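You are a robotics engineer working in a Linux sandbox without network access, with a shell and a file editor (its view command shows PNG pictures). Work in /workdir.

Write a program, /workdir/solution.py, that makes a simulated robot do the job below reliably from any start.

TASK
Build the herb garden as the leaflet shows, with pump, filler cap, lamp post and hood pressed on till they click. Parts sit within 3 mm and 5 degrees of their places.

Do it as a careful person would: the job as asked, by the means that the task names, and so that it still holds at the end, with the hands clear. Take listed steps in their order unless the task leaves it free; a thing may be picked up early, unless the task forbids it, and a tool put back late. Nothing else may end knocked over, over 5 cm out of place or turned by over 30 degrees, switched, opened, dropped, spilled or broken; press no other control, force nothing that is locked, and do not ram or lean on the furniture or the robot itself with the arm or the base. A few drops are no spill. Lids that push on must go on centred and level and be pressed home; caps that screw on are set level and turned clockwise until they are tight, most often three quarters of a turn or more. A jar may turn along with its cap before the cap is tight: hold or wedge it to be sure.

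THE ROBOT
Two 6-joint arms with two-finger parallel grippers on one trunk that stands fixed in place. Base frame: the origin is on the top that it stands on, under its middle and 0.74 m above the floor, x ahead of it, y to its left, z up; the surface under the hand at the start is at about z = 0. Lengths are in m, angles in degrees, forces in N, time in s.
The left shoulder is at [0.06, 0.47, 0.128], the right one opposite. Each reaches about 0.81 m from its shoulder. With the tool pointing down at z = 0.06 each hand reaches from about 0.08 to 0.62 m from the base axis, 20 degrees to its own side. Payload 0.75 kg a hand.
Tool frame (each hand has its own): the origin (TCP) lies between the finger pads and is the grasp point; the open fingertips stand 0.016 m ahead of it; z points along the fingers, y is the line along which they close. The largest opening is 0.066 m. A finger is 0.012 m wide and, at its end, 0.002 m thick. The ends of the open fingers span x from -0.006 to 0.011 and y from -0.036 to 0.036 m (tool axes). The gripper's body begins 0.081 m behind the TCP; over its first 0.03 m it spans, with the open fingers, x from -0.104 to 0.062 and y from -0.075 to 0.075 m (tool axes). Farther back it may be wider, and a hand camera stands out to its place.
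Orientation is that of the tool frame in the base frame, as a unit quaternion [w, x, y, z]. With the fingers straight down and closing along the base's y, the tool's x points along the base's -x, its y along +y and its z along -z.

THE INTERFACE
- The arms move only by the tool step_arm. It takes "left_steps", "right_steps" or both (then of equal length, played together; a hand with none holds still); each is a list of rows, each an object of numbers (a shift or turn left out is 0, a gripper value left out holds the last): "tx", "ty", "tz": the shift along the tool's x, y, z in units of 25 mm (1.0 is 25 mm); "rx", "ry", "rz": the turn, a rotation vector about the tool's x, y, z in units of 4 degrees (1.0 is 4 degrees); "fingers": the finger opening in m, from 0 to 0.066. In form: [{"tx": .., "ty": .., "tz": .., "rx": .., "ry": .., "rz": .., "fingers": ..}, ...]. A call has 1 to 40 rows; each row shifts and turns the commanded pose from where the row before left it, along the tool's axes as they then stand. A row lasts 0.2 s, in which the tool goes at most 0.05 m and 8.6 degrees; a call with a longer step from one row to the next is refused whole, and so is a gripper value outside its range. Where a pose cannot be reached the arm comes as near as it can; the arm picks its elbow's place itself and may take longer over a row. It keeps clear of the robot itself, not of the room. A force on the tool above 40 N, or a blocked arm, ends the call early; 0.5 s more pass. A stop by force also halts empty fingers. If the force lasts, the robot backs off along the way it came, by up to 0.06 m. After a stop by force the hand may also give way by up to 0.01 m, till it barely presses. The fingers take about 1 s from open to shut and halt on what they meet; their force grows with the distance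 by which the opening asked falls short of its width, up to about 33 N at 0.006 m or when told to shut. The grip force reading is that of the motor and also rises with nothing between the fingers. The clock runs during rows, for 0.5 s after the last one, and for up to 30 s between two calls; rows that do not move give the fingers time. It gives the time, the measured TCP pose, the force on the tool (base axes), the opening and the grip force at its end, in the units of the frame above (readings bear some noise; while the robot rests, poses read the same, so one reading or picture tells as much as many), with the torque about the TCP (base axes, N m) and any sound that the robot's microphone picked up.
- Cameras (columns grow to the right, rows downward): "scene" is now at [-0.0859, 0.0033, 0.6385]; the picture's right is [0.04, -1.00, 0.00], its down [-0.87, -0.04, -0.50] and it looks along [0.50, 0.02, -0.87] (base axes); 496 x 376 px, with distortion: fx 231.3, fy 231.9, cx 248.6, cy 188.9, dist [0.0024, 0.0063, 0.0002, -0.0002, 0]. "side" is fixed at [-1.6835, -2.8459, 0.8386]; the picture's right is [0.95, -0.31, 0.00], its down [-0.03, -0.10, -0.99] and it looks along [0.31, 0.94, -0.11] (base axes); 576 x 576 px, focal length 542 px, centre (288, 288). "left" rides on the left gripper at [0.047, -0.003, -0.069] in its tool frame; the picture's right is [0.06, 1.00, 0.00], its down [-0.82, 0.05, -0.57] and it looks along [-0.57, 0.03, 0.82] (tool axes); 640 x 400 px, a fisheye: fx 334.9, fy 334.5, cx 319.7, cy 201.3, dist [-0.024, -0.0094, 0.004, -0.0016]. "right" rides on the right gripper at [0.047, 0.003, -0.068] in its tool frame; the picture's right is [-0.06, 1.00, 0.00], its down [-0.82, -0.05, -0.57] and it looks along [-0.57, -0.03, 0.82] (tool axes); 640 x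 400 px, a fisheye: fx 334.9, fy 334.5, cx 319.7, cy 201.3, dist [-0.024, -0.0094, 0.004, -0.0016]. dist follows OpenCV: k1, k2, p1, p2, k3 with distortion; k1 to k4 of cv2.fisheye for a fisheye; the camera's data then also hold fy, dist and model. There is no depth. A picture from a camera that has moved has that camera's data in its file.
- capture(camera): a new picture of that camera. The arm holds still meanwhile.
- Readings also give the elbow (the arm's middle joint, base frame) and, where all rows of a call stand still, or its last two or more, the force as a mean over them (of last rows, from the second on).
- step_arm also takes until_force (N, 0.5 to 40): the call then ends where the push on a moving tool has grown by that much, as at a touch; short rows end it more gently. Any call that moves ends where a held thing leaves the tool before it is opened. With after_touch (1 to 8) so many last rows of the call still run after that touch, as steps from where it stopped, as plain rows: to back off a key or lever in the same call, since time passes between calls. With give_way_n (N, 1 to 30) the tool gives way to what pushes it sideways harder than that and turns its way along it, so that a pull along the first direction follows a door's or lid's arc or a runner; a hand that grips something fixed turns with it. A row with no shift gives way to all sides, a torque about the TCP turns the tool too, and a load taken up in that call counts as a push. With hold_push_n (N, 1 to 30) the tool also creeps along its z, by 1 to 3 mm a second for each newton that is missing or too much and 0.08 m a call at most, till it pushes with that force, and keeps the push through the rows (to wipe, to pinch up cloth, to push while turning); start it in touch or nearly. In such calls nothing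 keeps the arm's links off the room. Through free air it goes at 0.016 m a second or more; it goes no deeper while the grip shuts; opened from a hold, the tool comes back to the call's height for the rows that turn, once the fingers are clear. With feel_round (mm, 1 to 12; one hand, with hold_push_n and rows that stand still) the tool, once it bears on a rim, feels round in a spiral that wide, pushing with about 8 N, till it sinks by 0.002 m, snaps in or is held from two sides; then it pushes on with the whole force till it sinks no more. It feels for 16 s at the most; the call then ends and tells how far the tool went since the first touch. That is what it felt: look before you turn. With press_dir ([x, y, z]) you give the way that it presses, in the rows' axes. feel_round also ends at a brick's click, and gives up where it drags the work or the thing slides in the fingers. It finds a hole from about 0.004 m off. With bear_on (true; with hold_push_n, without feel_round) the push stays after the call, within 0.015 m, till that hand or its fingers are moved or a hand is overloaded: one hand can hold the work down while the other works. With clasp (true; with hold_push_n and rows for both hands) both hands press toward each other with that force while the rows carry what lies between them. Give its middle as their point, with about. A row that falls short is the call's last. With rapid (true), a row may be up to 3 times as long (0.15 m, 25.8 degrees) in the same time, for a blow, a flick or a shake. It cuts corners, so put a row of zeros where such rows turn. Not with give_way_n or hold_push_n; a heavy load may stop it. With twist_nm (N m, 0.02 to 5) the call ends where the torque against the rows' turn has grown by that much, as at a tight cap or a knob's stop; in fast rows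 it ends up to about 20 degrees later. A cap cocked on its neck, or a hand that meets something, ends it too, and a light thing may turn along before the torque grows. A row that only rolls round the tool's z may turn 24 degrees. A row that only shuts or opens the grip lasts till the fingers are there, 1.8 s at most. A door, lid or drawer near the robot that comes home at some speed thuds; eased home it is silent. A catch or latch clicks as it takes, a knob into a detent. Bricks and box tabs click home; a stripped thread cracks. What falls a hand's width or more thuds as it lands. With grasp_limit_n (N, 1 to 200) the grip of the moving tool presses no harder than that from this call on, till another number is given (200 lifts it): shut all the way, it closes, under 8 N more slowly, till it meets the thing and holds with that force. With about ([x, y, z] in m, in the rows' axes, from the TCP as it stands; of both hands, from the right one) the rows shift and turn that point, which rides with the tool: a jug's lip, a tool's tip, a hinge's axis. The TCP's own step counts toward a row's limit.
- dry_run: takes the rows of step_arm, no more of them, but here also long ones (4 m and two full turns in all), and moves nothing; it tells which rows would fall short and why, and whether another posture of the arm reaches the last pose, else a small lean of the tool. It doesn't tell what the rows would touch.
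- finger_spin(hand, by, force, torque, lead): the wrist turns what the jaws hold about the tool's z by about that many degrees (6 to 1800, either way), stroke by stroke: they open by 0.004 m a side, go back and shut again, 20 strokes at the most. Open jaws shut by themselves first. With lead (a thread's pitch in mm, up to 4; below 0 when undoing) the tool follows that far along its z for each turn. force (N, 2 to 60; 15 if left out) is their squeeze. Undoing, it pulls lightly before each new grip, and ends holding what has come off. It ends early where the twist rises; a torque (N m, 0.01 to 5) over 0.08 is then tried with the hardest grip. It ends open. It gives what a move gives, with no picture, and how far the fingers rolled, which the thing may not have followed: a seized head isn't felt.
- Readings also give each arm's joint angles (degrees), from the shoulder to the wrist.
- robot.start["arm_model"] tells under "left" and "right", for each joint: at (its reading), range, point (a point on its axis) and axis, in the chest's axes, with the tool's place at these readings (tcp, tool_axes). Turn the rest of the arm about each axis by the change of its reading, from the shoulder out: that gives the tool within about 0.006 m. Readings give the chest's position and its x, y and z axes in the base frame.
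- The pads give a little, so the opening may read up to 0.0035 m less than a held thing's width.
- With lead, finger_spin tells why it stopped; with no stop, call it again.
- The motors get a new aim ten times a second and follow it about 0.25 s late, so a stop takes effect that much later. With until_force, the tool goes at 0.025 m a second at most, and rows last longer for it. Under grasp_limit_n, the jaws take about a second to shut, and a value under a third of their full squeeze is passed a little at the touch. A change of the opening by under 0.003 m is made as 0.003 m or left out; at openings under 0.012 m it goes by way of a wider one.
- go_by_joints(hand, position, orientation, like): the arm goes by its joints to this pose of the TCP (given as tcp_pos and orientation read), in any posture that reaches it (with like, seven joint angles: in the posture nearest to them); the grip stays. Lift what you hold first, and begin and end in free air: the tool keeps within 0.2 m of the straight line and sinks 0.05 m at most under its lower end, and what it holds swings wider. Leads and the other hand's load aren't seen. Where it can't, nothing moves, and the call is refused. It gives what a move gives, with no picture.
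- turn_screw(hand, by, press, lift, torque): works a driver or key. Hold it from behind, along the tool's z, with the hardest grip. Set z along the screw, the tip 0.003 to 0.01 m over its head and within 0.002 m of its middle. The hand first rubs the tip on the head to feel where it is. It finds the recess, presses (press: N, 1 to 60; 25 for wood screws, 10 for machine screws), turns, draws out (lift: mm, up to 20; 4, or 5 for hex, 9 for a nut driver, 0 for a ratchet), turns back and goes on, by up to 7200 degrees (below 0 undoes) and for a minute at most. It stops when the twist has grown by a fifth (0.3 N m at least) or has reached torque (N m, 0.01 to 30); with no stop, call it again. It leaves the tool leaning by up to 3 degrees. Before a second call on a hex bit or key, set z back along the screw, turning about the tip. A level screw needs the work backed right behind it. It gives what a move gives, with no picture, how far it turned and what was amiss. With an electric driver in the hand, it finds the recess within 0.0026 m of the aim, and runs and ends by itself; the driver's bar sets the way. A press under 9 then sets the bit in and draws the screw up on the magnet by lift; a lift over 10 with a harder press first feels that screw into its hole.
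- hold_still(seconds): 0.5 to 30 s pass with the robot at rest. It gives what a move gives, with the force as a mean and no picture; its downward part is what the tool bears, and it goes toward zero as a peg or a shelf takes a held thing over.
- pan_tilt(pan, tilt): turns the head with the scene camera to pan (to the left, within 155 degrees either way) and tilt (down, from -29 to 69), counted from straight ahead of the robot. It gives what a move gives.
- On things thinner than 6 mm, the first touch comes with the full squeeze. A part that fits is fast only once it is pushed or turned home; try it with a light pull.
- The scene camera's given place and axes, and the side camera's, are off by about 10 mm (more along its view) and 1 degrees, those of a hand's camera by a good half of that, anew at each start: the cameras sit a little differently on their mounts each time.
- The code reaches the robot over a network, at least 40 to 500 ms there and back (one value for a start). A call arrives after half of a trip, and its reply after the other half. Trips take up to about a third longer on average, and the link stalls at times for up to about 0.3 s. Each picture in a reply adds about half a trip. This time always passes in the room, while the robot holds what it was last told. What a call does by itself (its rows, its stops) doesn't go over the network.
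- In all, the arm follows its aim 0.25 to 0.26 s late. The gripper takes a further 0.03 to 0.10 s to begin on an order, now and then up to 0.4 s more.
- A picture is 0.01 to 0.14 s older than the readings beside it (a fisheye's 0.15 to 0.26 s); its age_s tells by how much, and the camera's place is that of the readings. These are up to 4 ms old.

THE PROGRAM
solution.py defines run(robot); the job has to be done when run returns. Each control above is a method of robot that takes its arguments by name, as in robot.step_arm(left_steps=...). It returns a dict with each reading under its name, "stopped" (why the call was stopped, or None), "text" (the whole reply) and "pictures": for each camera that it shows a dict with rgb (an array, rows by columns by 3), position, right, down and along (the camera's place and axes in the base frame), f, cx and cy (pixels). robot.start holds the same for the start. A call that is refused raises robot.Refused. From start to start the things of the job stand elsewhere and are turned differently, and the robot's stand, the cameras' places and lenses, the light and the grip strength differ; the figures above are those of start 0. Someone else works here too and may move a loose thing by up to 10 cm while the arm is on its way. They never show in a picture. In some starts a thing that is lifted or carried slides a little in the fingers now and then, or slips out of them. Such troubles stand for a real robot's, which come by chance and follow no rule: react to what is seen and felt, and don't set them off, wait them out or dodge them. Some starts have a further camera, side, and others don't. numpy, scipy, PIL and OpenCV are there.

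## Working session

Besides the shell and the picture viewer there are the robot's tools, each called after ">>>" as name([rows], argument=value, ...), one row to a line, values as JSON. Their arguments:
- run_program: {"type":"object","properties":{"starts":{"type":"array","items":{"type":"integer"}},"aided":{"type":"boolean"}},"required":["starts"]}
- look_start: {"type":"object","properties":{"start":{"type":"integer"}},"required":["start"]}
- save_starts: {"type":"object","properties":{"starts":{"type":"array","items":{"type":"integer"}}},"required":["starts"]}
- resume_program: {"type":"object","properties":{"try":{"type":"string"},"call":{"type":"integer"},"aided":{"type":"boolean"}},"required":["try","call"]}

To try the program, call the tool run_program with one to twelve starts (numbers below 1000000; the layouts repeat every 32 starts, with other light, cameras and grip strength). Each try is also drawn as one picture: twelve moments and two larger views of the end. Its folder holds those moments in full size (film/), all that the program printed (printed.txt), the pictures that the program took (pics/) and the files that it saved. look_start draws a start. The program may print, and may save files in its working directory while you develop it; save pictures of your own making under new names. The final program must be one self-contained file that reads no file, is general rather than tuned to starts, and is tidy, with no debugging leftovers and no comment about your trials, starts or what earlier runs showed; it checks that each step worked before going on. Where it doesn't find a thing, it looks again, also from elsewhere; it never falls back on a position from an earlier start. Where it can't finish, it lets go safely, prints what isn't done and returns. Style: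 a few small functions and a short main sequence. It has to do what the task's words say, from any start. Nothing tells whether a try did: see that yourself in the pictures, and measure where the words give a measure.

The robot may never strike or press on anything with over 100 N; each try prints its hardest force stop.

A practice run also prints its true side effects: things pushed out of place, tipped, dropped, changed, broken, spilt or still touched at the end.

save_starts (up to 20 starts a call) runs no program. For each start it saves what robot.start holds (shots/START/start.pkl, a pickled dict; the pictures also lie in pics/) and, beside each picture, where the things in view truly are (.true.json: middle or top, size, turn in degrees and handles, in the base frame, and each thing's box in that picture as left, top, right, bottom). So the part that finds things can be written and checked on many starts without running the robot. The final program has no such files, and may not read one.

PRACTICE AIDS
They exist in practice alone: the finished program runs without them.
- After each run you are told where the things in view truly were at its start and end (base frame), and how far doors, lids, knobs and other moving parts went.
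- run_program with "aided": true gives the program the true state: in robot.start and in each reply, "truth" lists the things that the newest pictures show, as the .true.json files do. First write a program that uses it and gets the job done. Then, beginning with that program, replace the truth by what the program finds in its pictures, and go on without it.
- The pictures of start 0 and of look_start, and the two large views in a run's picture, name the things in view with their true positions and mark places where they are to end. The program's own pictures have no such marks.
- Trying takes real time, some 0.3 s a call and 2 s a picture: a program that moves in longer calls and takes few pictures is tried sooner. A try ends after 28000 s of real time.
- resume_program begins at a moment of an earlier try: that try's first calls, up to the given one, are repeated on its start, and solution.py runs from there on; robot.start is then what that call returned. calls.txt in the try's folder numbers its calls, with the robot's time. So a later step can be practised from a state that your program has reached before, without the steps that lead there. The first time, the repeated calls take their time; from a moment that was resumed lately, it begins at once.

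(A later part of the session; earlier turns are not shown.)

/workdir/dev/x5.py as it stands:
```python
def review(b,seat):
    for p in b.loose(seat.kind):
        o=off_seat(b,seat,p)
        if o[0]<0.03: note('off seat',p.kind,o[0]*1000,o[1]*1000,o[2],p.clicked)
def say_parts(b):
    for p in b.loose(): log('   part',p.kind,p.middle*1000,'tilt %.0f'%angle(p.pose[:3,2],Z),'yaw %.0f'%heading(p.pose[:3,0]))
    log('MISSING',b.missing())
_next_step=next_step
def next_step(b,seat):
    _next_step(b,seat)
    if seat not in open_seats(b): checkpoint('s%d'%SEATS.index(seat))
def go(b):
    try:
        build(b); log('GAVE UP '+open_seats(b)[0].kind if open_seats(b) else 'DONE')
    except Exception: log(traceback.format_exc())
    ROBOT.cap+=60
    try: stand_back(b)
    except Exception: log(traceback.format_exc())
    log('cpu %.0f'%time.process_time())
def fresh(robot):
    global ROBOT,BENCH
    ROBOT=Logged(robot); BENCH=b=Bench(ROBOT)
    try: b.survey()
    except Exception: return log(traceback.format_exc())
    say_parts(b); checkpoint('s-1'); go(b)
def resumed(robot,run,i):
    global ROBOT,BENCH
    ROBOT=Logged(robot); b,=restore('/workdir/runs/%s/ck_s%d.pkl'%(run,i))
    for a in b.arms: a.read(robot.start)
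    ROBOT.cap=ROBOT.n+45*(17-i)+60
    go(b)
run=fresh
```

```bash
cd /workdir && cat src/h_job.py src/d_parts.py; cat dev/head.py dev/aid.py; cat dev/x7.py
```

```text
# ---------------------------------------------------------------- the bench

# Where the left hand stands to look round, seen from the tank: place, bearing, lean and roll.
LOOKOUTS = [((0.025, 0.15, 0.185), -55, 0, -30), ((0.075, 0.02, 0.135), -60, 15, -110), ((0.025, 0, 0.135), -60, 10, 60),
            ((-0.095, 0.02, 0.185), -75, 0, 75), ((-0.055, 0.1, 0.245), -70, -10, 40), ((0, 0.27, 0.17), -85, 5, 0),
            ((0.02, 0.32, 0.2), -160, 0, 0), ((0.08, 0.43, 0.2), -103, 12, 0), ((0.26, 0.46, 0.2), -130, 0, 0),
            ((0.22, 0.33, 0.17), -122, 10, 0), ((0.14, 0.32, 0.22), -5, -12, 0), ((0.22, 0.38, 0.2), 35, -5, 0),
            ((0.26, 0.26, 0.19), 95, -5, 0), ((0.06, 0.26, 0.22), 80, -8, 0), ((-0.06, 0.19, 0.2), 85, 5, 0),
            ((-0.02, 0.40, 0.23), -10, -8, 0)]
KIT = ['pump', 'float', 'deck', 'cap', 'post', 'hood'] + 4 * ['pot', 'plug', 'dome']
MOST_SWEEPS = 5
LOW, HIGH = np.array([0.0, -0.56, 0]), np.array([0.7, 0.58, 0.16])


class Bench:
    """The arms and all that is known to stand round them."""

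    def __init__(self, robot):
        self.robot = robot
        self.arms = [Arm(robot, 'left'), Arm(robot, 'right')]
        self.things = surroundings()
        self.built = {}
        self.sweeps = 0

    def without(self, *things):
        return [thing for thing in self.things if thing not in things]

    def add(self, kind, T):
        self.things.append(Thing(kind, T))
        return self.things[-1]

    def the(self, kind):
        return next(thing for thing in self.things if thing.kind == kind)

    def loose(self, kind=None):
        return [thing for thing in self.without(*self.built) if thing.kind in ([kind] if kind else KIT)]

    def missing(self):
        kinds = list(KIT)
        for thing in self.things:
            if thing.kind in kinds:
                kinds.remove(thing.kind)
        return kinds

    def shift_built(self, base, T):
        """Takes all that is built along with one of its parts to a new pose."""
        change = T @ inverse(base.pose)
        for thing in self.built:
            thing.pose = change @ thing.pose

    def doubt_domes(self):
        """The domes stand loosely, so they need another look after a knock or a fall."""
        for part in list(self.built):
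            if part.kind == 'dome':
                del self.built[part]
                part.in_doubt = True

    # -- getting about

    def move(self, arm, q):
        if q is None:
            raise Trouble('out of reach')
        path, room = route(arm, q, self.without(arm.load))
        if room < 0.02: note('route', room, len(path) // 8)
        arm.follow(path, room + 0.008)
        if arm.stopped:
            raise Trouble('the %s arm was stopped on its way' % arm.side)

    def park(self, arm):
        q = arm.joints_for(shift(0.27, 0.44 * arm.outward, 0.28) @ DOWN)
        if np.abs(q - arm.q).max() > 8:
            self.move(arm, q)

    def call_on(self, arm):
        for other in self.arms:
            if other is not arm:
                self.park(other)

    # -- looking

    def look_from_above(self):
        """Finds the large things, roughly, with the head's camera."""
        for pan, tilt in ((0, 60), (12, 55), (-12, 65)):
            self.robot.pan_tilt(pan=pan, tilt=tilt)
            view = View(self.robot.capture(camera='scene')['pictures']['scene'])
            places = np.arange(0.15, 0.48, 0.012), np.arange(-0.2, 0.2, 0.012)
            found = search('tank', level_poses(*places, BOARD_TOP, range(-32, 33, 4)), [view])[0]
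            found = fit(SHAPES['tank'], found.pose, [view], doubt(15, 1.2), (4, 3, 2, 2))
            if found.share > 0.5:
                break
        else:
            raise Trouble('the tank is not to be seen')
        tank = self.add('tank', levelled(found.pose, BOARD_TOP))
        self.built[tank] = None
        view.pose = tank.pose @ inverse(found.pose) @ view.pose
        x, y, yaw = *tank.pose[:2, 3], heading(tank.pose[:3, 0])
        boards = level_poses(x + np.arange(0.02, 0.16, 0.01), y + np.arange(-0.1, 0.1, 0.01), 0, yaw + np.arange(-6, 7, 2))
        self.add('board', search('board', boards, [view], [tank])[0].pose)
        leaflets = level_poses(np.arange(0.45, 0.62, 0.012), np.arange(-0.25, 0.25, 0.012), 0, range(-12, 13, 4))
        self.add('leaflet', search('leaflet', leaflets, [view], [tank])[0].pose)

    def look_round(self, arm, look):
        """Pictures of the arm's side of the bench from all round, at each sweep from a little elsewhere."""
        self.call_on(arm)
        arm.fingers(OPEN)
        side, views, aside = arm.outward, [], turn(Z, 140 * self.sweeps)[:3, 0] * 0.04 * (self.sweeps > 0)
        for (x, y, z), bearing, lean, roll in LOOKOUTS:
            place = pose(apply(self.the('tank').pose, aside + (x, side * y, z)))
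            q = arm.joints_for(place @ turn(Z, side * bearing) @ turn(Y, -lean) @ turn(Z, side * roll) @ DOWN)
            if strain(q) < np.inf and room_at(arm, q, self.things, OPEN) > 0.01:
                self.move(arm, q)
                views.append(look())
        arm.white = white_of(views)
        for view in views:
            view.pose, view.tints = arm.tool_at(view.q) @ arm.mount(), tints_of(view, arm.white)
        return views

    def survey(self):
        """Finds the tank, learns the arms' geometry on it, and finds the parts."""
        unseen = Thing('unseen', np.eye(4), Shape(500).box(0, 740, -600, 600, 0, 110, drawn=''))
        self.things.append(unseen)
        for arm in self.arms:
            self.park(arm)
        self.look_from_above()
        views = []
        for arm in self.arms[::-1]:
            views += self.look_round(arm, lambda: arm.calibrate_on(self.the('tank')))
            if sum(target is not None for _, target, _, _ in arm.sightings) < 4:
                raise Trouble('the %s hand does not see the tank' % arm.side)
        self.things.remove(unseen)
        for thing in self.things:
            if thing.kind == 'fixed':
                thing.pose = shift(*np.mean([arm.errors[6:8] for arm in self.arms], 0))
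        board = self.the('board')
        found = fit_part('board', board.pose, views, self.built, (10, 10, 1), (0.05, 0.05, 1), (12, 8, 5, 3))
        board.pose = levelled(found.pose, 0)
        self.take_stock(views, LOW, HIGH - 0.05 * Z)

    def find_garden(self, views):
        """Brings the pose of the tank and of all that is built on it up to date with these views."""
        base = [thing for thing in self.built if thing.kind in ('tank', 'deck')][-1]
        near, others, tank = best_views(views, base.middle, 5), self.without(base), self.the('tank')
        found = fit_part(base.kind, base.pose, near, others, (3, 3, 0.5), (0.1, 0.1, 1))
        if tank.in_doubt and near and found.share < 0.5:
            (x, y, z), steps = base.pose[:3, 3], np.arange(-0.12, 0.12, 0.012)
            poses = level_poses(x + steps, y + steps, z, heading(base.pose[:3, 0]) + np.arange(-40, 41, 4))
            found = search(base.kind, poses, near[:3], (), 17, 6)[0]
        note('garden', base.kind, found.share, found.count, mm(inverse(base.pose) @ found.pose))
        if found.share > 0.5 and found.count > 200:
            self.shift_built(base, found.pose)
        tank.in_doubt = False

    def take_stock(self, views, low, high, sought=None):
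        """Brings what is known of the things within a box of space up to date with these views."""
        self.find_garden(views)
        for part in self.loose():
            near = best_views(views, part.middle, 5, self.things)
            if part is sought or len(near) > 1 and (part.middle > low)[:2].all() and (part.middle < high)[:2].all():
                found = fit_part(part.kind, part.pose, near, self.without(part), 3, 5)
                if near and found.share < 0.68 and part.kind in TINTS:
                    other = best_fit(part.kind, [found.pose], near, self.without(part), 9)
                    found = other if other.share > found.share + 0.05 and other.count > found.count / 2 else found
                note('stock', part.kind, part.middle * 1000, len(near), found.share, found.count, (Thing(part.kind, found.pose).middle - part.middle) * 1000)
                part.pose, part.in_doubt = right_way_round(part.kind, found.pose, near, self.without(part)), False
                if found.share < 0.42:
                    self.things.remove(part)
        if 'deck' in self.missing():
            self.things += deck_in(views, self.things, low, high)
        self.things += parts_in(views, self.things, self.missing(), np.maximum(low, LOW), np.minimum(high, HIGH))
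        for part in self.loose('float'):
            if part.pose[2, 2] > 0.98 and not any(thing.kind == 'stand' for thing in self.things):
                self.add('stand', part.pose)

    def look_for(self, part):
        """Looks from several sides at where a part should be and takes stock there, or else everywhere."""
        spot, views = np.r_[part.middle[:2], min(part.middle[2], 0.1)], []
        arm = min(self.arms, key=lambda arm: np.linalg.norm(arm.shoulder - spot))
        self.call_on(arm)
        arm.fingers(OPEN)
        for _ in range(6):
            q = viewpoint(arm, spot, 0.25, self.things, arm.q, views)
            if q is not None:
                self.move(arm, q)
                views.append(arm.look())
                views[-1].tints = tints_of(views[-1], arm.white)
        self.take_stock(views, spot - 0.14, spot + 0.14, part)
        note('look_for', part.kind, len(views), self.missing())
        if part.kind in self.missing() and part not in self.things:
            self.look_everywhere()

    def look_everywhere(self):
        if self.sweeps == MOST_SWEEPS:
            raise Trouble('not to be found: ' + ', '.join(self.missing()))
        self.sweeps += 1
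        self.take_stock([view for arm in self.arms for view in self.look_round(arm, arm.look)], LOW, HIGH)


# ---------------------------------------------------------------- the kit
# Each shape has its origin under the middle of its foot as it stands in the finished garden.

BOARD_TOP = 0.016
HOLES = (-118, -56, 56, 118)


def tank_shape():
    shape = Shape(5).box(-62, 62, -155, 155, 0, 75, solid=False).mark(rectangle(-58, 58, -151, 151, 75))
    for wall in ((-62, -58, -155, 155, 0, 75), (58, 62, -155, 155, 0, 75), (-62, 62, -155, -151, 0, 75),
                 (-62, 62, 151, 155, 0, 75), (-58, 58, -151, 151, 0, 6)):
        shape.box(*wall, drawn='')
    shape.spacing = 0.003
    shape.box(-3.2, 35, -24.3, 24.3, 6, 9.5, solid=False).mark(rectangle(1.3, 30.5, -19.7, 19.7, 9.5))
    shape.cone(12.8, 12.8, 6, 29, x=-43, drawn='side high').mark(circle(9.3, 29, -43))
    return shape.box(62, 89, -18, 18, 0, 75).mark(rectangle(70.7, 81.3, -10.4, 10.4, 75))


def deck_shape():
    shape = Shape(5).box(-62, 62, -155, 155, 8, 12, drawn='high').box(-57, 57, -150, 150, 0, 8, drawn='')
    shape.cone(16, 16, 12, 34, drawn='side high').mark(circle(12.7, 34)).mark(circle(6.2, 12, -43)[::2])
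    for y in HOLES:
        shape.mark(circle(19.2, 12, 0, y))
    return shape


def post_ring(z):
    half = np.array([(7, -10.4), (7, 10.4), (5.4, 12), (-5.4, 12)])
    return np.c_[np.vstack([half, -half]), np.full(8, z)] / 1000


def hood_shape():
    shape = Shape(4).box(-101, -51, -135, 135, 0, 15).mark(rectangle(-82, -70, -122, 122, 15))
    return shape.box(-51, -13, -12, 12, 1, 14).box(-12.8, 12.8, -17.8, 17.8, -1, 22)


SHAPES = {
    'tank': tank_shape(),
    'pump': Shape(2, dark=2.5).box(-15, 15, -20, 20, 0, 34).cone(5, 5, 34, 46, drawn='side high'),
    'float': Shape(2).cone(9, 9, 0, 34.5, drawn='side high').cone(2.9, 2.9, 34.5, 88, drawn='side high'),
    'deck': deck_shape(),
    'cap': Shape(2).cone(19.4, 19.4, 0, 14).mark(circle(16.5, 0), -Z),
    'pot': Shape(2.5, dark=2.5).cone(14.7, 18.2, 0, 40, drawn='low side').cone(23.4, 23.4, 40, 51).bore(circle(16, 51)),
    'plug': Shape(2.5, dark=2.5).cone(11.3, 14.7, 0, 58).mark(circle(4, 58)[::2]),
    'dome': Shape(2.5).cone(27, 27, 0, 28.3).cone(27, 18, 28.3, 40, drawn='side high'),
    'post': Shape(2).box(-5, 5, -10, 10, 0, 25).loft(post_ring(25), post_ring(250)),
    'post top': Shape(1).loft(post_ring(240), post_ring(250), drawn='high'),
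    'hood': hood_shape(),
    'stand': Shape(3).cone(14, 14, 0, 10),
    'board': Shape(12).box(-160, 160, -430, 430, 0, 16, drawn='high'),
    'leaflet': Shape(10).loft(rectangle(0, 175, -210, 210, 0), rectangle(170, 175, -210, 210, 243)),
}


class Thing:
    def __init__(self, kind, T, shape=None):
        self.kind, self.pose, self.shape = kind, T, shape or SHAPES[kind]
        self.centre = (self.shape.skin.min(0) + self.shape.skin.max(0)) / 2
        self.radius = np.linalg.norm(self.shape.skin - self.centre, axis=1).max()
        self.clicked, self.in_doubt, self.tried, self.pushes = False, False, [], 0

    @property
    def middle(self):
        return apply(self.pose, self.centre)


def surroundings():
    """The bench, the walls, the neighbouring bench and the robot's own feet and mast."""
    blocks = [(-300, 900, -900, 900, -50, 0), (-300, 900, 600, 700, 0, 900), (738, 900, -900, 900, 0, 900),
              (100, 900, -900, -620, 0, 150), (500, 900, -900, -620, 0, 280), (-110, 40, -40, 40, 0, 700)]
    shapes = [Shape(500).box(*block, drawn='') for block in blocks] + [Shape(20).cone(54, 54, 0, 15, drawn='')]
    for y in (-470, 470):
        shapes.append(Shape(20).cone(110, 108, 0, 25, 60, y, drawn='').cone(80, 68, 25, 165, 60, y, drawn=''))
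    return [Thing('fixed', np.eye(4), shape) for shape in shapes]


import pickle, time, os, traceback
np.set_printoptions(precision=2, suppress=True, linewidth=220)
def mm(T): return step_of(T)*[1000,1000,1000,57.3,57.3,57.3]
class Logged:
    def __init__(s, robot):
        s._r=robot; s.start=robot.start; s.Refused=robot.Refused; s.n=0; s.cap=950; s.last=robot.start; s.truth=robot.start.get('truth')
    def __getattr__(s, name):
        f=getattr(s._r,name)
        def call(**kw):
            if s.n>=s.cap: raise RuntimeError('call cap')
            r=f(**kw); s.n+=1
            if r.get('truth'): s.truth=r['truth']
            if name!='capture':
                s.last=r; extra=r['text'].split('head pan, tilt:')[-1].split('\n',1)[1:]
                extra=[l for l in (extra[0].split('\n') if extra else []) if not l.startswith(('hardest press','stops so far'))]
                if extra: log('   >>',name,{k:v for k,v in kw.items() if 'steps' not in k},' | '.join(extra))
            return r
        return call
ROBOT=None
def log(*a):
    with open('log.txt','a') as f: print('%4d %6.1f'%(ROBOT.n,ROBOT.last['t']),*a,file=f)
_look=Arm.capture
def _logged_look(self):
    v=_look(self); v.n=ROBOT.n
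    with open('views.pkl','ab') as f: pickle.dump(dict(n=ROBOT.n,side=self.side,q=self.q,errors=self.errors,width=self.width,truth=ROBOT.truth,load=self.load and self.load.kind,held=self.held,things=[(t.kind,t.pose) for t in BENCH.things if t.kind in SHAPES] if BENCH else []),f)
    return v
Arm.capture=_logged_look
BENCH=None
class _P(pickle.Pickler):
    def persistent_id(s,o):
        if o is ROBOT: return 'robot'
        if isinstance(o,type) and o.__name__ in globals() and globals()[o.__name__] is o and o.__module__==Arm.__module__: return ('c',o.__name__)
        if isinstance(o,Shape):
            for k,v in SHAPES.items():
                if v is o: return ('s',k)
class _U(pickle.Unpickler):
    def persistent_load(s,p): return ROBOT if p=='robot' else globals()[p[1]] if p[0]=='c' else SHAPES[p[1]]
def checkpoint(name,*extra):
    with open('ck_%s.pkl'%name,'wb') as f: _P(f).dump((ROBOT.n,BENCH,extra))
    log('CHECKPOINT',name)
def restore(path):
    global BENCH
    ROBOT.n,BENCH,extra=_U(open(path,'rb')).load(); return (BENCH,)+extra
def truth_of(name): return [t for t in ROBOT.truth if t['name']==name]
def note(*a): log(*[round(float(x),2) if isinstance(x,(float,np.floating)) else (x[:60] if isinstance(x,str) else x) for x in a])
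KINDS={'level float':'float','pot deck':'deck','net pot':'pot','seed plug':'plug','seedling dome':'dome','water pump':'pump','filler cap':'cap','lamp post':'post','lamp hood':'hood'}
HALF={'float':44,'deck':17,'pot':25.5,'plug':29,'dome':20,'pump':23,'cap':7,'post':125,'hood':11}
def true_pose(t):
    k=KINDS[t['name']]
    T=pose(t['centre'])@turn(Z,t['yaw'])@turn(X,t['tilt'])
    if k in('pump','deck'): T=T@turn(Z,90)
    return k,T@shift(z=-HALF[k]/1000)
def aided_bench(robot):
    global ROBOT,BENCH
    ROBOT=Logged(robot); BENCH=b=Bench(ROBOT)
    f=truth_of('level float')[0]['centre']
    b.tank=b.add('tank',shift(f[0]-0.1553,f[1]-0.300,BOARD_TOP))
    b.board=b.add('board',b.tank.pose@shift(0.0902,-0.0053,-BOARD_TOP)); b.add('leaflet',shift(0.52,b.tank.pose[1,3],0))
    for t in ROBOT.truth: b.add(*true_pose(t))
    b.add('post',shift(0.2195,b.tank.pose[1,3]-0.275,0.028)@turn(Y,90))
    return b
def say_truth(part,label=''):
    c=[(np.linalg.norm(np.array(t['centre'])-part.middle),t) for t in ROBOT.truth if KINDS.get(t['name'])==part.kind]
    if c:
        t=min(c,key=lambda x:x[0])[1]; log('   truth',label,part.kind,'rel tank',(np.array(t['centre'])-BENCH.tank.pose[:3,3])*1000,'foot',(t['foot_top_z'][0]-BOARD_TOP)*1000,'yaw',t['yaw'],'tilt',t['tilt'],'belief-truth',(apply(part.pose,[0,0,HALF[part.kind]/1000])-t['centre'])*1000)
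def miss(arm,T): return (apply(arm.tool,TIP)-apply(T,TIP))*1000
DROPS={112:dict(deck=0.3,pot=0.8,hood=0.5),113:dict(deck=0.55,plug=0.9,hood=0.8),114:dict(deck=0.8,dome=0.9,post=0.3),115:dict(pump=0.9,cap=0.9,post=0.6),
117:dict(float=0.9,pot=0.95,post=0.9),118:dict(pump=0.6,plug=0.6,hood=0.3),119:dict(float=0.6,dome=0.5,hood=0.95),120:dict(cap=0.6,pot=0.5,post=0.45),
121:dict(deck=0.95,plug=0.97,hood=0.65),122:dict(pump=0.97,dome=0.97,post=0.75),123:dict(float=0.97,cap=0.97,hood=0.15),125:dict(deck=0.42,pot=0.65,post=0.15)}
MINE=dict(DROPS.get(int(os.getcwd().split('start')[-1]),{}))
_put_in=put_in
def put_in(b,plan,seat,drop):
    arm=plan.arm; ROBOT.cap=1400
    if seat.kind in MINE:
        f=MINE.pop(seat.kind); q=arm.joints_for(shift(z=seat.depth/1000-drop+0.02)@plan.goal@inverse(arm.held))
        path,room=route(arm,q,b.without(arm.load)); path=paced([arm.q]+path,0.01); arm.follow(path[:max(1,int(f*len(path)))],room+0.008)
        log('TESTDROP',seat.kind,f,arm.load.middle*1000); arm.fingers(OPEN); arm.step([STILL]*3); arm.fingers(0); arm.stopped='test'
        raise Trouble('test drop')
    _put_in(b,plan,seat,drop)
```

```bash
cd /workdir && cat src/e_arm.py src/f_plan.py
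```

```text
# ---------------------------------------------------------------- the arms

OPEN = 0.066
STILL = {'tx': 0.0}
TIP = np.array([0.0035, 0, 0.0166])
STIFFNESS = np.array([100, 270, 370, 55, 130, 30.0])
READING_DOUBT = doubt(0.5, 0.08)
MOUNT_DOUBT = doubt([3.7, 3.7, 7], 0.45)
ERROR_SIZES = np.r_[2, 1, 1, 3, 3, 3, 0.014, 0.014, 0.004, [0.005] * 3, np.sqrt(np.diag(MOUNT_DOUBT))]
FINGER = np.array([[8.45, 0, 16.6], [-1.45, 0, 16.7], [-18.35, 4.67, -30], [-28, 7.3, -56], [-28, 60, -56],
                   [29, 60, -50], [29, 40, -38], [17.75, 22, -30], [8.45, 1.97, 16.6]]) / 1000


def finger_outline(width):
    """The edges of both fingers that their camera sees."""
    shape = Shape(2.5, dark=5, gloom=0)
    for side in (1, -1):
        corners = (FINGER + [0, width / 2, 0]) * [1, side, 1]
        for a, b, start, end in ((0, 1, 0.1, 0.9), (1, 2, 0.04, 0.8), (7, 8, 0.3, 0.96)):
            a, b = corners[a], corners[b]
            to_eye = unit([0.047, 0, -0.068] - a)
            out = side * unit(np.cross(b - a, to_eye))
            shape.edge(a + start * (b - a), a + end * (b - a), unit(out + 2 * to_eye), unit(out - 2 * to_eye))
    return shape


def lag(q, way):
    """How far the motors' aim leads the joints that have just turned this way (0: they stand midway)."""
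    elbow = 0.306 * math.sin(math.radians(q[1] + 11.2))
    hand = HAND * forward(np.r_[0, q[1:]])[:3, 2]
    middle = [0, -0.81 - 2.8 * elbow - 1.1 * hand[0], -0.39, 2.3 * hand[1], -hand[0], 0]
    return middle + way * np.array([0.16, 0.87 + 1.45 * elbow, 0.41, 0.15, 0.2, 0.16])


def paced(path, stride):
    """The path of joint angles resampled, with a soft start and end; stride is the longest step in metres."""
    poses = [forward(q) for q in path]
    steps = np.array([step_of(inverse(a) @ b) for a, b in zip(poses, poses[1:])])
    sizes = np.max([np.linalg.norm(steps[:, :3], axis=1), 0.28 * np.linalg.norm(steps[:, 3:], axis=1),
                    0.004 * np.abs(np.diff(path, axis=0)).max(1)], 0)
    gone = np.r_[0, np.cumsum(sizes + 1e-9)]
    count = int(gone[-1] / stride) + 3 if gone[-1] > 0.004 else 1
    speeds = np.minimum(np.minimum(np.arange(count), np.arange(count)[::-1]) + 1, 3)
    marks = gone[-1] * np.cumsum(speeds) / speeds.sum()
    return list(np.array([np.interp(marks, gone, joint) for joint in np.array(path).T]).T)


class Arm:
    """One arm. Its true geometry is learnt from what its camera sees of its own fingers and of the tank."""

    def __init__(self, robot, side):
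        self.robot, self.side, self.outward = robot, side, 1 if side == 'left' else -1
        self.signs = np.array([-1, 1, 1, -1, 1, -1]) if side == 'left' else np.ones(6)
        self.shoulder = np.add(robot.start['chest position'], robot.start['arm_model'][side]['point'][1])
        along, right = [-0.574, 0.0346 * self.outward, 0.8182], [0.0603 * self.outward, 0.9982, 0]
        self.drawn_mount = frame([0.047, -0.003 * self.outward, -0.0682], along, np.cross(along, right))
        self.errors, self.error_doubt = np.zeros(18), np.diag(ERROR_SIZES ** 2)
        self.sightings = []
        self.load, self.grip, self.held, self.source = None, None, np.eye(4), None
        self.white, self.clicks = None, 0
        self.read(robot.start)
        self.aim = self.q + lag(self.q, 0)

    def read(self, reply):
        q = np.delete(reply[self.side + '_joint angles'], 2) * self.signs
        T = pose(reply[self.side + '_tcp_pos'] - self.shoulder,
                 Rotation.from_quat(np.roll(reply[self.side + '_orientation'], -1)).as_matrix())
        other = backward(T)
        self.q = q if other is None or np.abs(other - q).max() > 0.4 else (q + other) / 2
        self.width, self.force = reply[self.side + '_gripper_width'], np.array(reply[self.side + '_ft_force'])
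        self.stopped = reply['stopped']
        self.clicks += len(re.findall(r'heard:.*(snap|click)', reply['text']))
        if self.load:
            self.load.pose = self.tool @ self.held

    def tool_at(self, q, errors=None):
        errors = self.errors if errors is None else errors
        return pose(self.shoulder) @ motion(errors[6:12]) @ forward(q + errors[:6])

    @property
    def tool(self):
        return self.tool_at(self.q)

    def mount(self, errors=None):
        return self.drawn_mount @ motion((self.errors if errors is None else errors)[12:])

    def joints_for(self, T):
        q = backward(inverse(pose(self.shoulder) @ motion(self.errors[6:12])) @ T)
        if q is None:
            return None
        q = q - self.errors[:6]
        return q if (q > LOWEST).all() and (q < HIGHEST).all() else None

    # -- seeing

    def capture(self):
        return View(self.robot.capture(camera=self.side)['pictures'][self.side])

    def look(self):
        return self.placed(self.capture())

    def placed(self, view):
        view.q, view.pose = self.q, self.tool @ self.mount()
        for side in (1, -1):
            view.cover(apply(self.tool, (FINGER + [0, self.width / 2, 0]) * [1, side, 1]), 5)
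        return view

    def expected(self, q, target, errors):
        """Where the camera should see a target; without one, where it should see the fingers."""
        return inverse(self.mount(errors)) @ (np.eye(4) if target is None else inverse(self.tool_at(q, errors)) @ target)

    def misfit(self, q, target, seen):
        """How far a sighting is from what is expected, and how that changes with the arm's errors."""
        misses = np.array([step_of(inverse(seen) @ self.expected(q, target, self.errors + 1e-3 * ERROR_SIZES * nudge))
                           for nudge in np.vstack([np.zeros(18), np.eye(18)])])
        return misses[0], (misses[1:] - misses[0]).T / (1e-3 * ERROR_SIZES)

    def learn(self, view, shape, target):
        """Improves the arm's geometry from a shape of known pose in the view; tells whether it was found."""
        expected = self.expected(self.q, target, self.errors)
        J = self.misfit(self.q, target, expected)[1]
        noise = READING_DOUBT / (25 if target is None else 1)
        covariance = J @ self.error_doubt @ J.T + noise
        found = fit(shape, view.pose @ expected, [view], 4 * covariance, (12, 8, 5, 3, 2))
        if found.share < 0.97 and np.trace(covariance[:3, :3]) > 0.003 ** 2:
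            found = max(found, fit_from_afar(shape, view.pose @ expected, view, 1.3 * covariance), key=lambda f: f.share)
        if found.share < 0.6 or found.count < 50:
            return False
        weight = np.linalg.solve(np.eye(6) + found.information @ noise, found.information)
        self.sightings.append((self.q, target, inverse(view.pose) @ found.pose, weight))
        for _ in range(3 if len(self.sightings) < 16 else 1):
            H, g = np.diag(ERROR_SIZES ** -2.0), self.errors / ERROR_SIZES ** 2
            for *sighting, weight in self.sightings:
                miss, J = self.misfit(*sighting)
                weight = weight / (1 + miss @ weight @ miss / 30 * (len(self.sightings) > 12))
                H, g = H + J.T @ weight @ J, g + J.T @ weight @ miss
            self.errors, self.error_doubt = self.errors - np.linalg.solve(H, g), inverse(H)
        return True

    def calibrate_on(self, tank):
        """Takes a picture and learns from the fingers and the tank in it."""
        view = self.capture()
        if self.learn(view, finger_outline(self.width), None):
            self.learn(self.placed(view), tank.shape, tank.pose)
        return self.placed(view)

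    # -- moving

    def step(self, rows, **options):
        self.read(self.robot.step_arm(**{self.side + '_steps': rows}, **options))

    def send(self, aims, **options):
        path = [self.aim]
        for aim in aims:
            step = step_of(inverse(forward(path[-1])) @ forward(aim))
            parts = 1 + int(max(np.linalg.norm(step[:3]) / 0.046, np.linalg.norm(step[3:]) / 0.135))
            path += list(np.linspace(path[-1], aim, parts + 1)[1:])
        rows = rows_along(path) + [STILL] * 2
        for some in np.array_split(rows, 1 + (len(rows) - 1) // 40):
            self.step(list(some), **options)
            if self.stopped:
                break
        self.aim = self.q.copy() if self.stopped else path[-1]

    def follow(self, path, stride=0.03, free=True):
        """Moves through these joint angles, leading each joint by what its friction holds back."""
        start, path = self.q, paced([self.q] + list(path), stride)
        aims, way = [], np.zeros(6)
        for before, q in zip([start] + path, path):
            way = np.where(np.abs(q - before) > 0.02, np.sign(q - before), way)
            aims.append(q + lag(q, way))
        self.send(aims)
        if free and not self.stopped:
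            lead, low, high = self.aim - self.q, lag(self.q, -1), lag(self.q, 1)
            moved = (self.q - path[max(0, len(path) - 4)] if len(path) > 3 else self.q - start) * way > 0.08
            self.aim += 0.7 * (np.where(moved, lag(self.q, way), np.clip(lead, low, high)) - lead)

    def line(self, start, end):
        """The joint angles along the straight way between two poses, or None where the arm cannot go."""
        step = step_of(inverse(start) @ end)
        count = 1 + int(max(np.linalg.norm(step[:3]) / 0.015, np.linalg.norm(step[3:]) / 0.1))
        path = [self.joints_for(start @ motion(step * k / count)) for k in range(1, count + 1)]
        return None if any(q is None for q in path) else path

    def glide(self, T, stride=0.012, free=True):
        path = self.line(self.tool, T)
        if path is None:
            raise Trouble('out of reach')
        self.follow(path, stride, free)

    def settle(self, T, across=0.001, height=0.0015, tries=5):
        """Corrects the pose till the fingertips are where they are meant to be."""
        for _ in range(tries):
            miss = apply(self.tool, TIP) - apply(T, TIP)
            if np.hypot(*miss[:2]) < across and abs(miss[2]) < height:
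                break
            self.glide(T)

    def short_of(self, T):
        """How far the fingertips are above where they would be in this pose."""
        return apply(self.tool, TIP)[2] - apply(T, TIP)[2]

    def press(self, T, force):
        """Bears straight down with about this force, keeping over the pose T."""
        q = self.joints_for(shift(z=self.short_of(T)) @ T)
        q = self.q if q is None else q
        lead = -force * np.degrees(np.degrees(jacobian(q)[2])) / STIFFNESS
        self.send([q + lag(q, np.clip(lead / 0.3, -1, 1)) + lead])

    def fingers(self, width, force=200):
        if abs(self.width - width) > 0.001:
            self.step([{'fingers': width}, STILL], grasp_limit_n=force)

    def has_hold(self):
        return self.width > max(0.002, self.grip.width - 0.006)


class Trouble(Exception):
    """A step did not work out; the message says why."""


# ---------------------------------------------------------------- keeping clear

DOWN = pose(axes=np.diag([-1.0, 1.0, -1.0]))
AMPLE = 0.03


@lru_cache(None)
def hand_shape(width):
    """The gripper in its tool frame, opened by so many millimetres."""
    shape = Shape(2)
    sections = [(-29, 29, 7.3, 42, -81), (-29, 29, 7.3, 42, -58), (-18.4, 21, 4.7, 22, -30), (-1.5, 8.5, 0, 2, 16.6)]
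    for side in (1, -1):
        rings = [rectangle(x0, x1, *sorted([side * (width / 2 + y0), side * (width / 2 + y1)]), z)
                 for x0, x1, y0, y1, z in sections]
        for low, high, spacing in zip(rings, rings[1:], (0.008, 0.005, 0.002)):
            shape.spacing = spacing
            shape.loft(low, high, drawn='')
    shape.spacing = 0.006
    shape.box(-36, 36, -75, 75, -115, -81, drawn='').box(-40, 35, -35, 35, -190, -115, drawn='')
    shape.box(29, 62, -18, 18, -95, -62, drawn='')
    return shape.loft(rectangle(-113, -40, -22, 22, -140), rectangle(-104, -95, -22, 22, -94), drawn='')


def gap(shape, T, things, least=AMPLE):
    """The distance of a shape at this pose from the nearest of the things, if that is under least."""
    points, back = apply(T, shape.skin), inverse(T)
    for thing in things:
        near = points[np.linalg.norm(points - thing.middle, axis=1) < thing.radius + AMPLE]
        if len(near):
            distance = thing.shape.distance(apply(inverse(thing.pose), near)).min()
            if distance < 0.02 and thing.radius < 0.3:
                distance = min(distance, shape.distance(apply(back @ thing.pose, thing.shape.skin)).min())
            least = min(least, distance)
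    return least


def links_gap(arm, q, things, hand):
    """The distance of the arm's links from the tall things, and of its hand from its own upper arm and foot."""
    true = q + arm.errors[:6]
    R, T = spin(2, true[0]) @ spin(1, true[1]), forward(true)
    corner, elbow, wrist = R[:, 2] * UPPER_ARM[2], R @ UPPER_ARM, T[:3, 3] - HAND * T[:3, 2]
    points = np.vstack([corner + 0.055 * R[:, 1], corner - 0.055 * R[:, 1], corner, np.linspace(elbow, wrist, 7)])
    points, radii = apply(pose(arm.shoulder) @ motion(arm.errors[6:12]), points), [0.02] * 2 + [0.042] * 8
    links = min((thing.shape.distance(apply(inverse(thing.pose), points)) - radii).min() for thing in things
                if thing.middle[2] > 0.09)
    x, y, z = apply(forward(q), hand.skin).T
    foot = np.maximum(np.hypot(x, y) - 0.114, z + 0.045).min()
    skin = apply(T, hand.skin) @ R
    skin[:, 2] -= np.clip(skin[:, 2], 0, UPPER_ARM[2])
    return min(links, foot, np.linalg.norm(skin, axis=1).min() - 0.04)


def room_at(arm, q, things, width, loaded=True):
    T, hand = arm.tool_at(q), hand_shape(round(1000 * width))
    least = gap(hand, T, things, links_gap(arm, q, things, hand))
    if loaded and arm.load:
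        least = gap(arm.load.shape, T @ arm.held, things, least)
    return min(least, AMPLE)


def strain(q):
    """Grows as the joints near their limits, where no correction would be left."""
    if q is None:
        return np.inf
    margin = np.minimum(q - LOWEST, HIGHEST - q) / [1, 1, 2, 1, 1, 1]
    return np.inf if margin.min() < 3 else float((20 / margin ** 2).sum() + 0.3 * (q[3] / 100) ** 2)


def span(a, b):
    """About how far the hand and its load travel between two sets of joint angles."""
    return np.linalg.norm(np.radians(a - b) * [0.5, 0.45, 0.35, 0.2, 0.2, 0.12])


def exits(arm, q):
    """Joint angles that lie straight up from these, or back along the fingers."""
    T, heights = arm.tool_at(q), (0.04, 0.09, 0.15, 0.22)
    poses = [shift(z=height) @ T for height in heights] + [T @ shift(z=-back) for back in (0.05, 0.1)]
    folded = [np.maximum(q - height * np.array([0, 70, 60, 0, 0, 0]), LOWEST) for height in heights[1:]]
    return [q for q in map(arm.joints_for, poses) if q is not None] + folded


def link_up(trees, clear, tries):
    """A clear way from one tree of ways to the other; failing a direct one, the trees grow at random."""
    pairs = [a + b[::-1] for a in trees[0] for b in trees[1]], [len(a) for a in trees[0] for _ in trees[1]]
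    for way, k in sorted(zip(*pairs), key=lambda pair: sum(map(span, pair[0], pair[0][1:]))):
        if clear(way[k - 1], way[k]):
            return way
    random = np.random.default_rng(0)
    for k in range(tries):
        tree, other = trees[k % 2], trees[1 - k % 2]
        branch = tree[random.integers(len(tree))]
        q = np.clip(branch[-1] + random.normal(size=6) * [15, 15, 15, 25, 20, 35], LOWEST, HIGHEST)
        if clear(branch[-1], q):
            tree.append(branch + [q])
            for way in sorted(other, key=lambda way: span(way[-1], q))[:3]:
                if clear(q, way[-1]):
                    return (tree[-1] + way[::-1])[::-1 if k % 2 else 1]
    return None


def route(arm, goal, things):
    """A way by the joints to the goal that keeps the arm and its load clear of the things, and by how much."""
    ends = [(q, room_at(arm, q, things, arm.width) - 0.002) for q in (arm.q, goal)]

    def clear(a, b):
        for q in np.random.default_rng(0).permutation(np.linspace(a, b, 2 + int(span(a, b) / (wanted + 0.006)))):
            needed = min(wanted, *(room + 0.2 * max(0, span(q, end) - 0.05) for end, room in ends))
            if room_at(arm, q, things, arm.width) < needed:
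                return False
        return True

    for wanted, tries in ((0.022, 0), (0.012, 150), (0.005, 300), (0.002, 300)):
        way = link_up([[[end]] + [[end, q] for q in exits(arm, end) if clear(end, q)] for end, _ in ends], clear, tries)
        if way:
            return [q for a, b in zip(way, way[1:]) for q in np.linspace(a, b, 9)[1:]], wanted
    raise Trouble('there is no free way for the %s arm' % arm.side)


def viewpoint(arm, target, distance, things, near, earlier=(), apart=25):
    """Joint angles, as close to near as may be, from which the camera sees the target between the open fingers."""
    offset = shift(distance * 0.375 - 0.047, 0, 0.068 - distance * 0.927)
    options = []
    for tilt in (0, 15, 30, 45, 60):
        for bearing in range(0, 360, 30 if tilt else 360):
            leaning = pose(target) @ turn(Z, bearing) @ turn(Y, tilt) @ turn(Z, -bearing)
            for roll in range(0, 360, 30):
                T = leaning @ turn(Z, roll) @ DOWN @ offset
                q = arm.joints_for(T)
                sight = target - (T @ arm.drawn_mount)[:3, 3]
                if strain(q) < 2 and angle(sight, -Z) < 62 and all(angle(sight, target - view.eye) > apart for view in earlier):
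                    options.append((np.linalg.norm((q - near) * [1.5, 1.5, 1, 1, 1, 0.5]), q, sight))
    for _, q, sight in sorted(options, key=lambda option: option[0]):
        line = target - np.linspace(0.3, 1, 12)[:, None] * sight
        if room_at(arm, q, things, OPEN) > 0.015 and all(
                thing.shape.distance(apply(inverse(thing.pose), line)).min() > 0.008 for thing in things):
            return q
    return None


# ---------------------------------------------------------------- grasps

ROUND = tuple(range(0, 360, 15))
Grip = namedtuple('Grip', 'pose width opening cost')
Plan = namedtuple('Plan', 'cost arm grip goal')


def grips(height, width, leans, bearings=(0,), cost=0.0, rolls=(0,), past=4, slack=12, at=(0, 0)):
    """Grasps with the fingertips just past a point of the part, leaning about the line of closing."""
    point, tips = pose(np.array([*at, height]) / 1000), pose(past / 1000 * Z - TIP)
    return [Grip(point @ turn(Z, bearing) @ turn(Y, lean) @ DOWN @ turn(Z, roll) @ tips, width / 1000,
                 min(OPEN, (width + slack) / 1000), cost) for bearing in bearings for lean in leans for roll in rolls]


def both_ways(*leans):
    return sorted({sign * lean for lean in leans for sign in (1, -1)})


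ANY_LEAN = both_ways(0, 12, 24, 36, 45, 54, 63, 75, 90, 105, 120, 135, 150, 165) + [180]
# For a plug that lies in a tight corner: shallow grasps, and those from end to end.
LAST_RESORTS = (grips(27, 26, both_ways(63, 75, 90, 105, 120), (0, 7.5), 2.5, past=-1, slack=8)
                + [grip for past in (4, -1, -5) for grip in grips(29, 58, [90], [0], 3 - past / 4, (90, -90), past)])
Handling = namedtuple('Handling', 'grips alike force rests')

# For each kind: its grasps, the turns about its upright that leave it looking the same, the grip force,
# and the tilts at which it can be set down.
HANDLING = {
    'pump': Handling(grips(21, 40, ANY_LEAN) + grips(12, 40, ANY_LEAN, cost=0.5) + grips(19, 30, ANY_LEAN, [90], 0.3),
                     (0, 180), 200, (0, 90)),
    'float': Handling(grips(78, 6, ANY_LEAN) + grips(24, 18, ANY_LEAN, cost=1), ROUND, 200, (0, 90)),
    'deck': Handling(grips(24, 32, both_ways(0, 15, 22, 30, 38), ROUND), (0,), 200, (0,)),
    'cap': Handling(grips(9.5, 39, ANY_LEAN) + grips(4.5, 39, ANY_LEAN, cost=0.5), ROUND, 200, (0, 90)),
    'pot': Handling(grips(47, 47, ANY_LEAN) + grips(20, 33, ANY_LEAN, cost=1), ROUND, 15, (0, 78)),
    'plug': Handling(grips(50, 28.4, ANY_LEAN) + grips(30, 26, ANY_LEAN, cost=1) + LAST_RESORTS, ROUND, 6, (0, 87)),
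    'dome': Handling(grips(19, 54, ANY_LEAN), ROUND, 10, (0, 90)),
    'post': Handling(grips(140, 24, (55, 62, 70)) + grips(140, 24, (55, 62, 70), cost=1, past=1)
                     + grips(140, 14, (55, 62, 70), [90]), (0, 180), 200, (90,)),
    'hood': Handling([grip for side in (1, -1) for grip in grips(8, 50, (26, 32, 38, 44), [90 * side], at=(-76, 23 * side))],
                     (0,), 200, (0,)),
}
# Grasps that serve only to move a long part to where it can be taken properly.
MAKESHIFTS = {
    'float': [grip for height in (10, 28, 45, 60) for grip in grips(height, 18 if height < 35 else 6, ANY_LEAN, cost=1, slack=8)],
    'post': [grip for height in range(50, 231, 30) for width, bearing in ((24, 0), (14, 90))
             for grip in grips(height, width, both_ways(*range(45, 136, 15)), [bearing], 1 + abs(height - 140) / 30, past=1)],
    'hood': [grip for y in (-70, -35, 35, 70) for grip in grips(9, 50, both_ways(0, 15, 30, 45), (90, 270), abs(y) / 30, at=(-76, y))]
    + grips(9, 24, both_ways(0, 15), (0, 180), 1, at=(-32, 0)),
}
HOVER = 0.04


def reach_cost(arm, T, width, things, rise, limit):
    """How awkward it is to bring the open hand straight down to this pose; infinite if it cannot be done."""
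    path = [arm.joints_for(T)]
    cost = strain(path[0])
    if cost < limit:
        path += [arm.joints_for(shift(z=height) @ T) for height in (0.015, rise)]
        cost = max(strain(q) for q in path)
    least = AMPLE
    for q in path:
        if cost + 0.006 / least >= limit:
            return np.inf
        least = min(least, room_at(arm, q, things, width, loaded=False))
        if least < 0.0012:
            return np.inf
    return cost + 0.006 / least


def cheapest_reach(arm, poses, grip, things, rise, limit, tried=()):
    """Of these poses of a part, the cost and index of the one at which the grip is most easily made.

    Poses of the tool that were tried in vain count as harder."""
    best, tools = (limit, None), np.array(poses) @ grip.pose
    slopes = 8 * tools[:, 2, 1] ** 2 + 1.5 * (1 + tools[:, 2, 2])
    for T in tried:
        slopes += 1.5 * (np.abs((tools - T) * [1, 1, 1, 20]).max((1, 2)) < 0.3)
    usable = np.flatnonzero((tools[:, 2, 2] < -0.2) & (slopes < min(limit, 5)))
    for _, index in sorted((strain(arm.joints_for(tools[k])) + slopes[k], k) for k in usable)[:16]:
        cost = slopes[index] + reach_cost(arm, tools[index], grip.opening, things, rise, best[0] - slopes[index])
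        if cost < best[0]:
            best = cost, index
    return best


def ways_to_take(arms, part, things, makeshifts=()):
    """The grasps that can be made on the part as it lies, easiest first."""
    handling, ways = HANDLING[part.kind], []
    turned = np.array([turn(Z, degrees) for degrees in handling.alike])
    for arm in arms:
        for grip in [*handling.grips, *makeshifts]:
            cost, index = cheapest_reach(arm, part.pose @ turned, grip, things, HOVER, 10, part.tried)
            if index is not None:
                ways.append(Plan(grip.cost + cost, arm, grip._replace(pose=turned[index] @ grip.pose), None))
    return sorted(ways, key=lambda way: way.cost)


def plan_move(ways, goals, things, rise=HOVER):
    """Of these ways to take a part, the easiest that brings it to one of the goal poses, or None."""
    best = Plan(16, None, None, None)
    for way in ways:
        cost, index = cheapest_reach(way.arm, goals, way.grip, things, rise, best.cost - way.cost)
        if index is not None:
            best = way._replace(cost=way.cost + cost, goal=goals[index])
    return best if best.arm else None


def free_spots(arm, radius, things):
    """Places on the board or the bench, handy for this arm, with the most room round them."""
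    board = next(thing for thing in things if thing.kind == 'board')
    spots = np.array([(x, y * arm.outward, 0) for x in np.arange(0.12, 0.62, 0.015) for y in np.arange(0.2, 0.54, 0.015)])
    outside = (np.abs(apply(inverse(board.pose), spots)) - board.shape.skin.max(0))[:, :2].max(1)
    spots[:, 2] = BOARD_TOP * (outside < 0)
    room = np.min([thing.shape.distance(apply(inverse(thing.pose), spots + height * Z)) - radius - hand
                   for height, hand in ((0.005, 0), (0.03, 0), (0.2, 0.07))
                   for thing in things if thing is not board and thing.middle[2] > 0], 0)
    costs = 0.02 / np.clip(room, 1e-4, 0.07) + 5 * np.abs(np.linalg.norm((spots - arm.shoulder)[:, :2], axis=1) - 0.39)
    costs[(np.abs(outside) < radius + 0.004) | (room < 0.008)] = np.inf
    chosen = []
    while len(chosen) < 5 and costs.min() < np.inf:
        chosen.append(spots[np.argmin(costs)])
        costs[np.linalg.norm(spots - chosen[-1], axis=1) < 0.05] = np.inf
    return chosen


def resting_poses(part, spot, tilt, yaws):
    """The poses in which the part lies on a spot with its top tilted so far towards these bearings."""
    rolls = [0] if tilt % 180 == 0 else range(0, 360, 90) if part.kind == 'pump' else HANDLING[part.kind].alike
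    poses = []
    for roll in rolls:
        lying = turn(Y, tilt) @ turn(Z, roll) @ pose(-part.centre)
        lying = shift(z=0.0005 - apply(lying, part.shape.skin)[:, 2].min()) @ lying
        poses += [pose(spot) @ turn(Z, yaw) @ lying for yaw in yaws]
    return poses


def plans_to_rest(ways, part, things, tilt, yaws=ROUND):
    """Plans that set the part down in the open, tilted so far towards these bearings from the shoulder's."""
    for arm in dict.fromkeys(way.arm for way in ways):
        for spot in free_spots(arm, min(part.radius, 0.06), things):
            goals = resting_poses(part, spot, tilt, np.add(yaws, heading(arm.shoulder - spot)))
            if part.radius > 0.06:
                goals = [T for T in goals if gap(part.shape, shift(z=0.01) @ T, things) > 0.008]
            plan = goals and plan_move([way for way in ways if way.arm is arm], goals, things)
            if plan:
                yield plan


def plan_rest(ways, part, things, goals):
    """A plan to set the part down so that it can go on to a goal, or at least be stood up; else to get it out."""
    tilts, others = HANDLING[part.kind].rests, []
    sectors = (-20, -40), (20, 40), (-60, -80), (60, 80), (100, 120, 140), (-100, -120, -140), (-160, 160, 180)
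    for tilt in tilts:
        for yaws in sectors if tilt or len(tilts) == 1 else [ROUND]:
            for plan in plans_to_rest(ways, part, things, tilt, yaws):
                after = ways_to_take([plan.arm], Thing(part.kind, plan.goal), things)
                if not goals or plan_move(after, goals, things) or tilt != tilts[0] and any(plans_to_rest(after, part, things, 0)):
                    return plan
                others.append(plan)
    others += plans_to_rest(ways, part, things, 180) if part.pose[2, 2] < -0.7 else []
    return next((plan for plan in others if np.linalg.norm((plan.goal - part.pose)[:3, 3]) > 0.05), None)
```

```bash
cd /workdir && echo "SEATS=SEATS[16:]" > dev/x8.py && dev/build.sh dev/head.py dev/aid.py dev/x5.py dev/x8.py && cat src/a_geom.py | head -30
```

```text
2007 solution.py
import math
import re
from collections import Counter, namedtuple
from functools import lru_cache

import numpy as np
import cv2
from numpy.linalg import inv as inverse
from scipy.ndimage import gaussian_filter, maximum_filter
from scipy.spatial.transform import Rotation

X, Y, Z = np.eye(3)


# ---------------------------------------------------------------- poses

def unit(v):
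    v = np.asarray(v, float)
    return v / (np.linalg.norm(v, axis=-1, keepdims=True) + 1e-12)


def pose(position=(0, 0, 0), axes=None):
    T = np.eye(4)
    T[:3, 3] = position
    if axes is not None:
        T[:3, :3] = axes
    return T


def shift(x=0.0, y=0.0, z=0.0):
```

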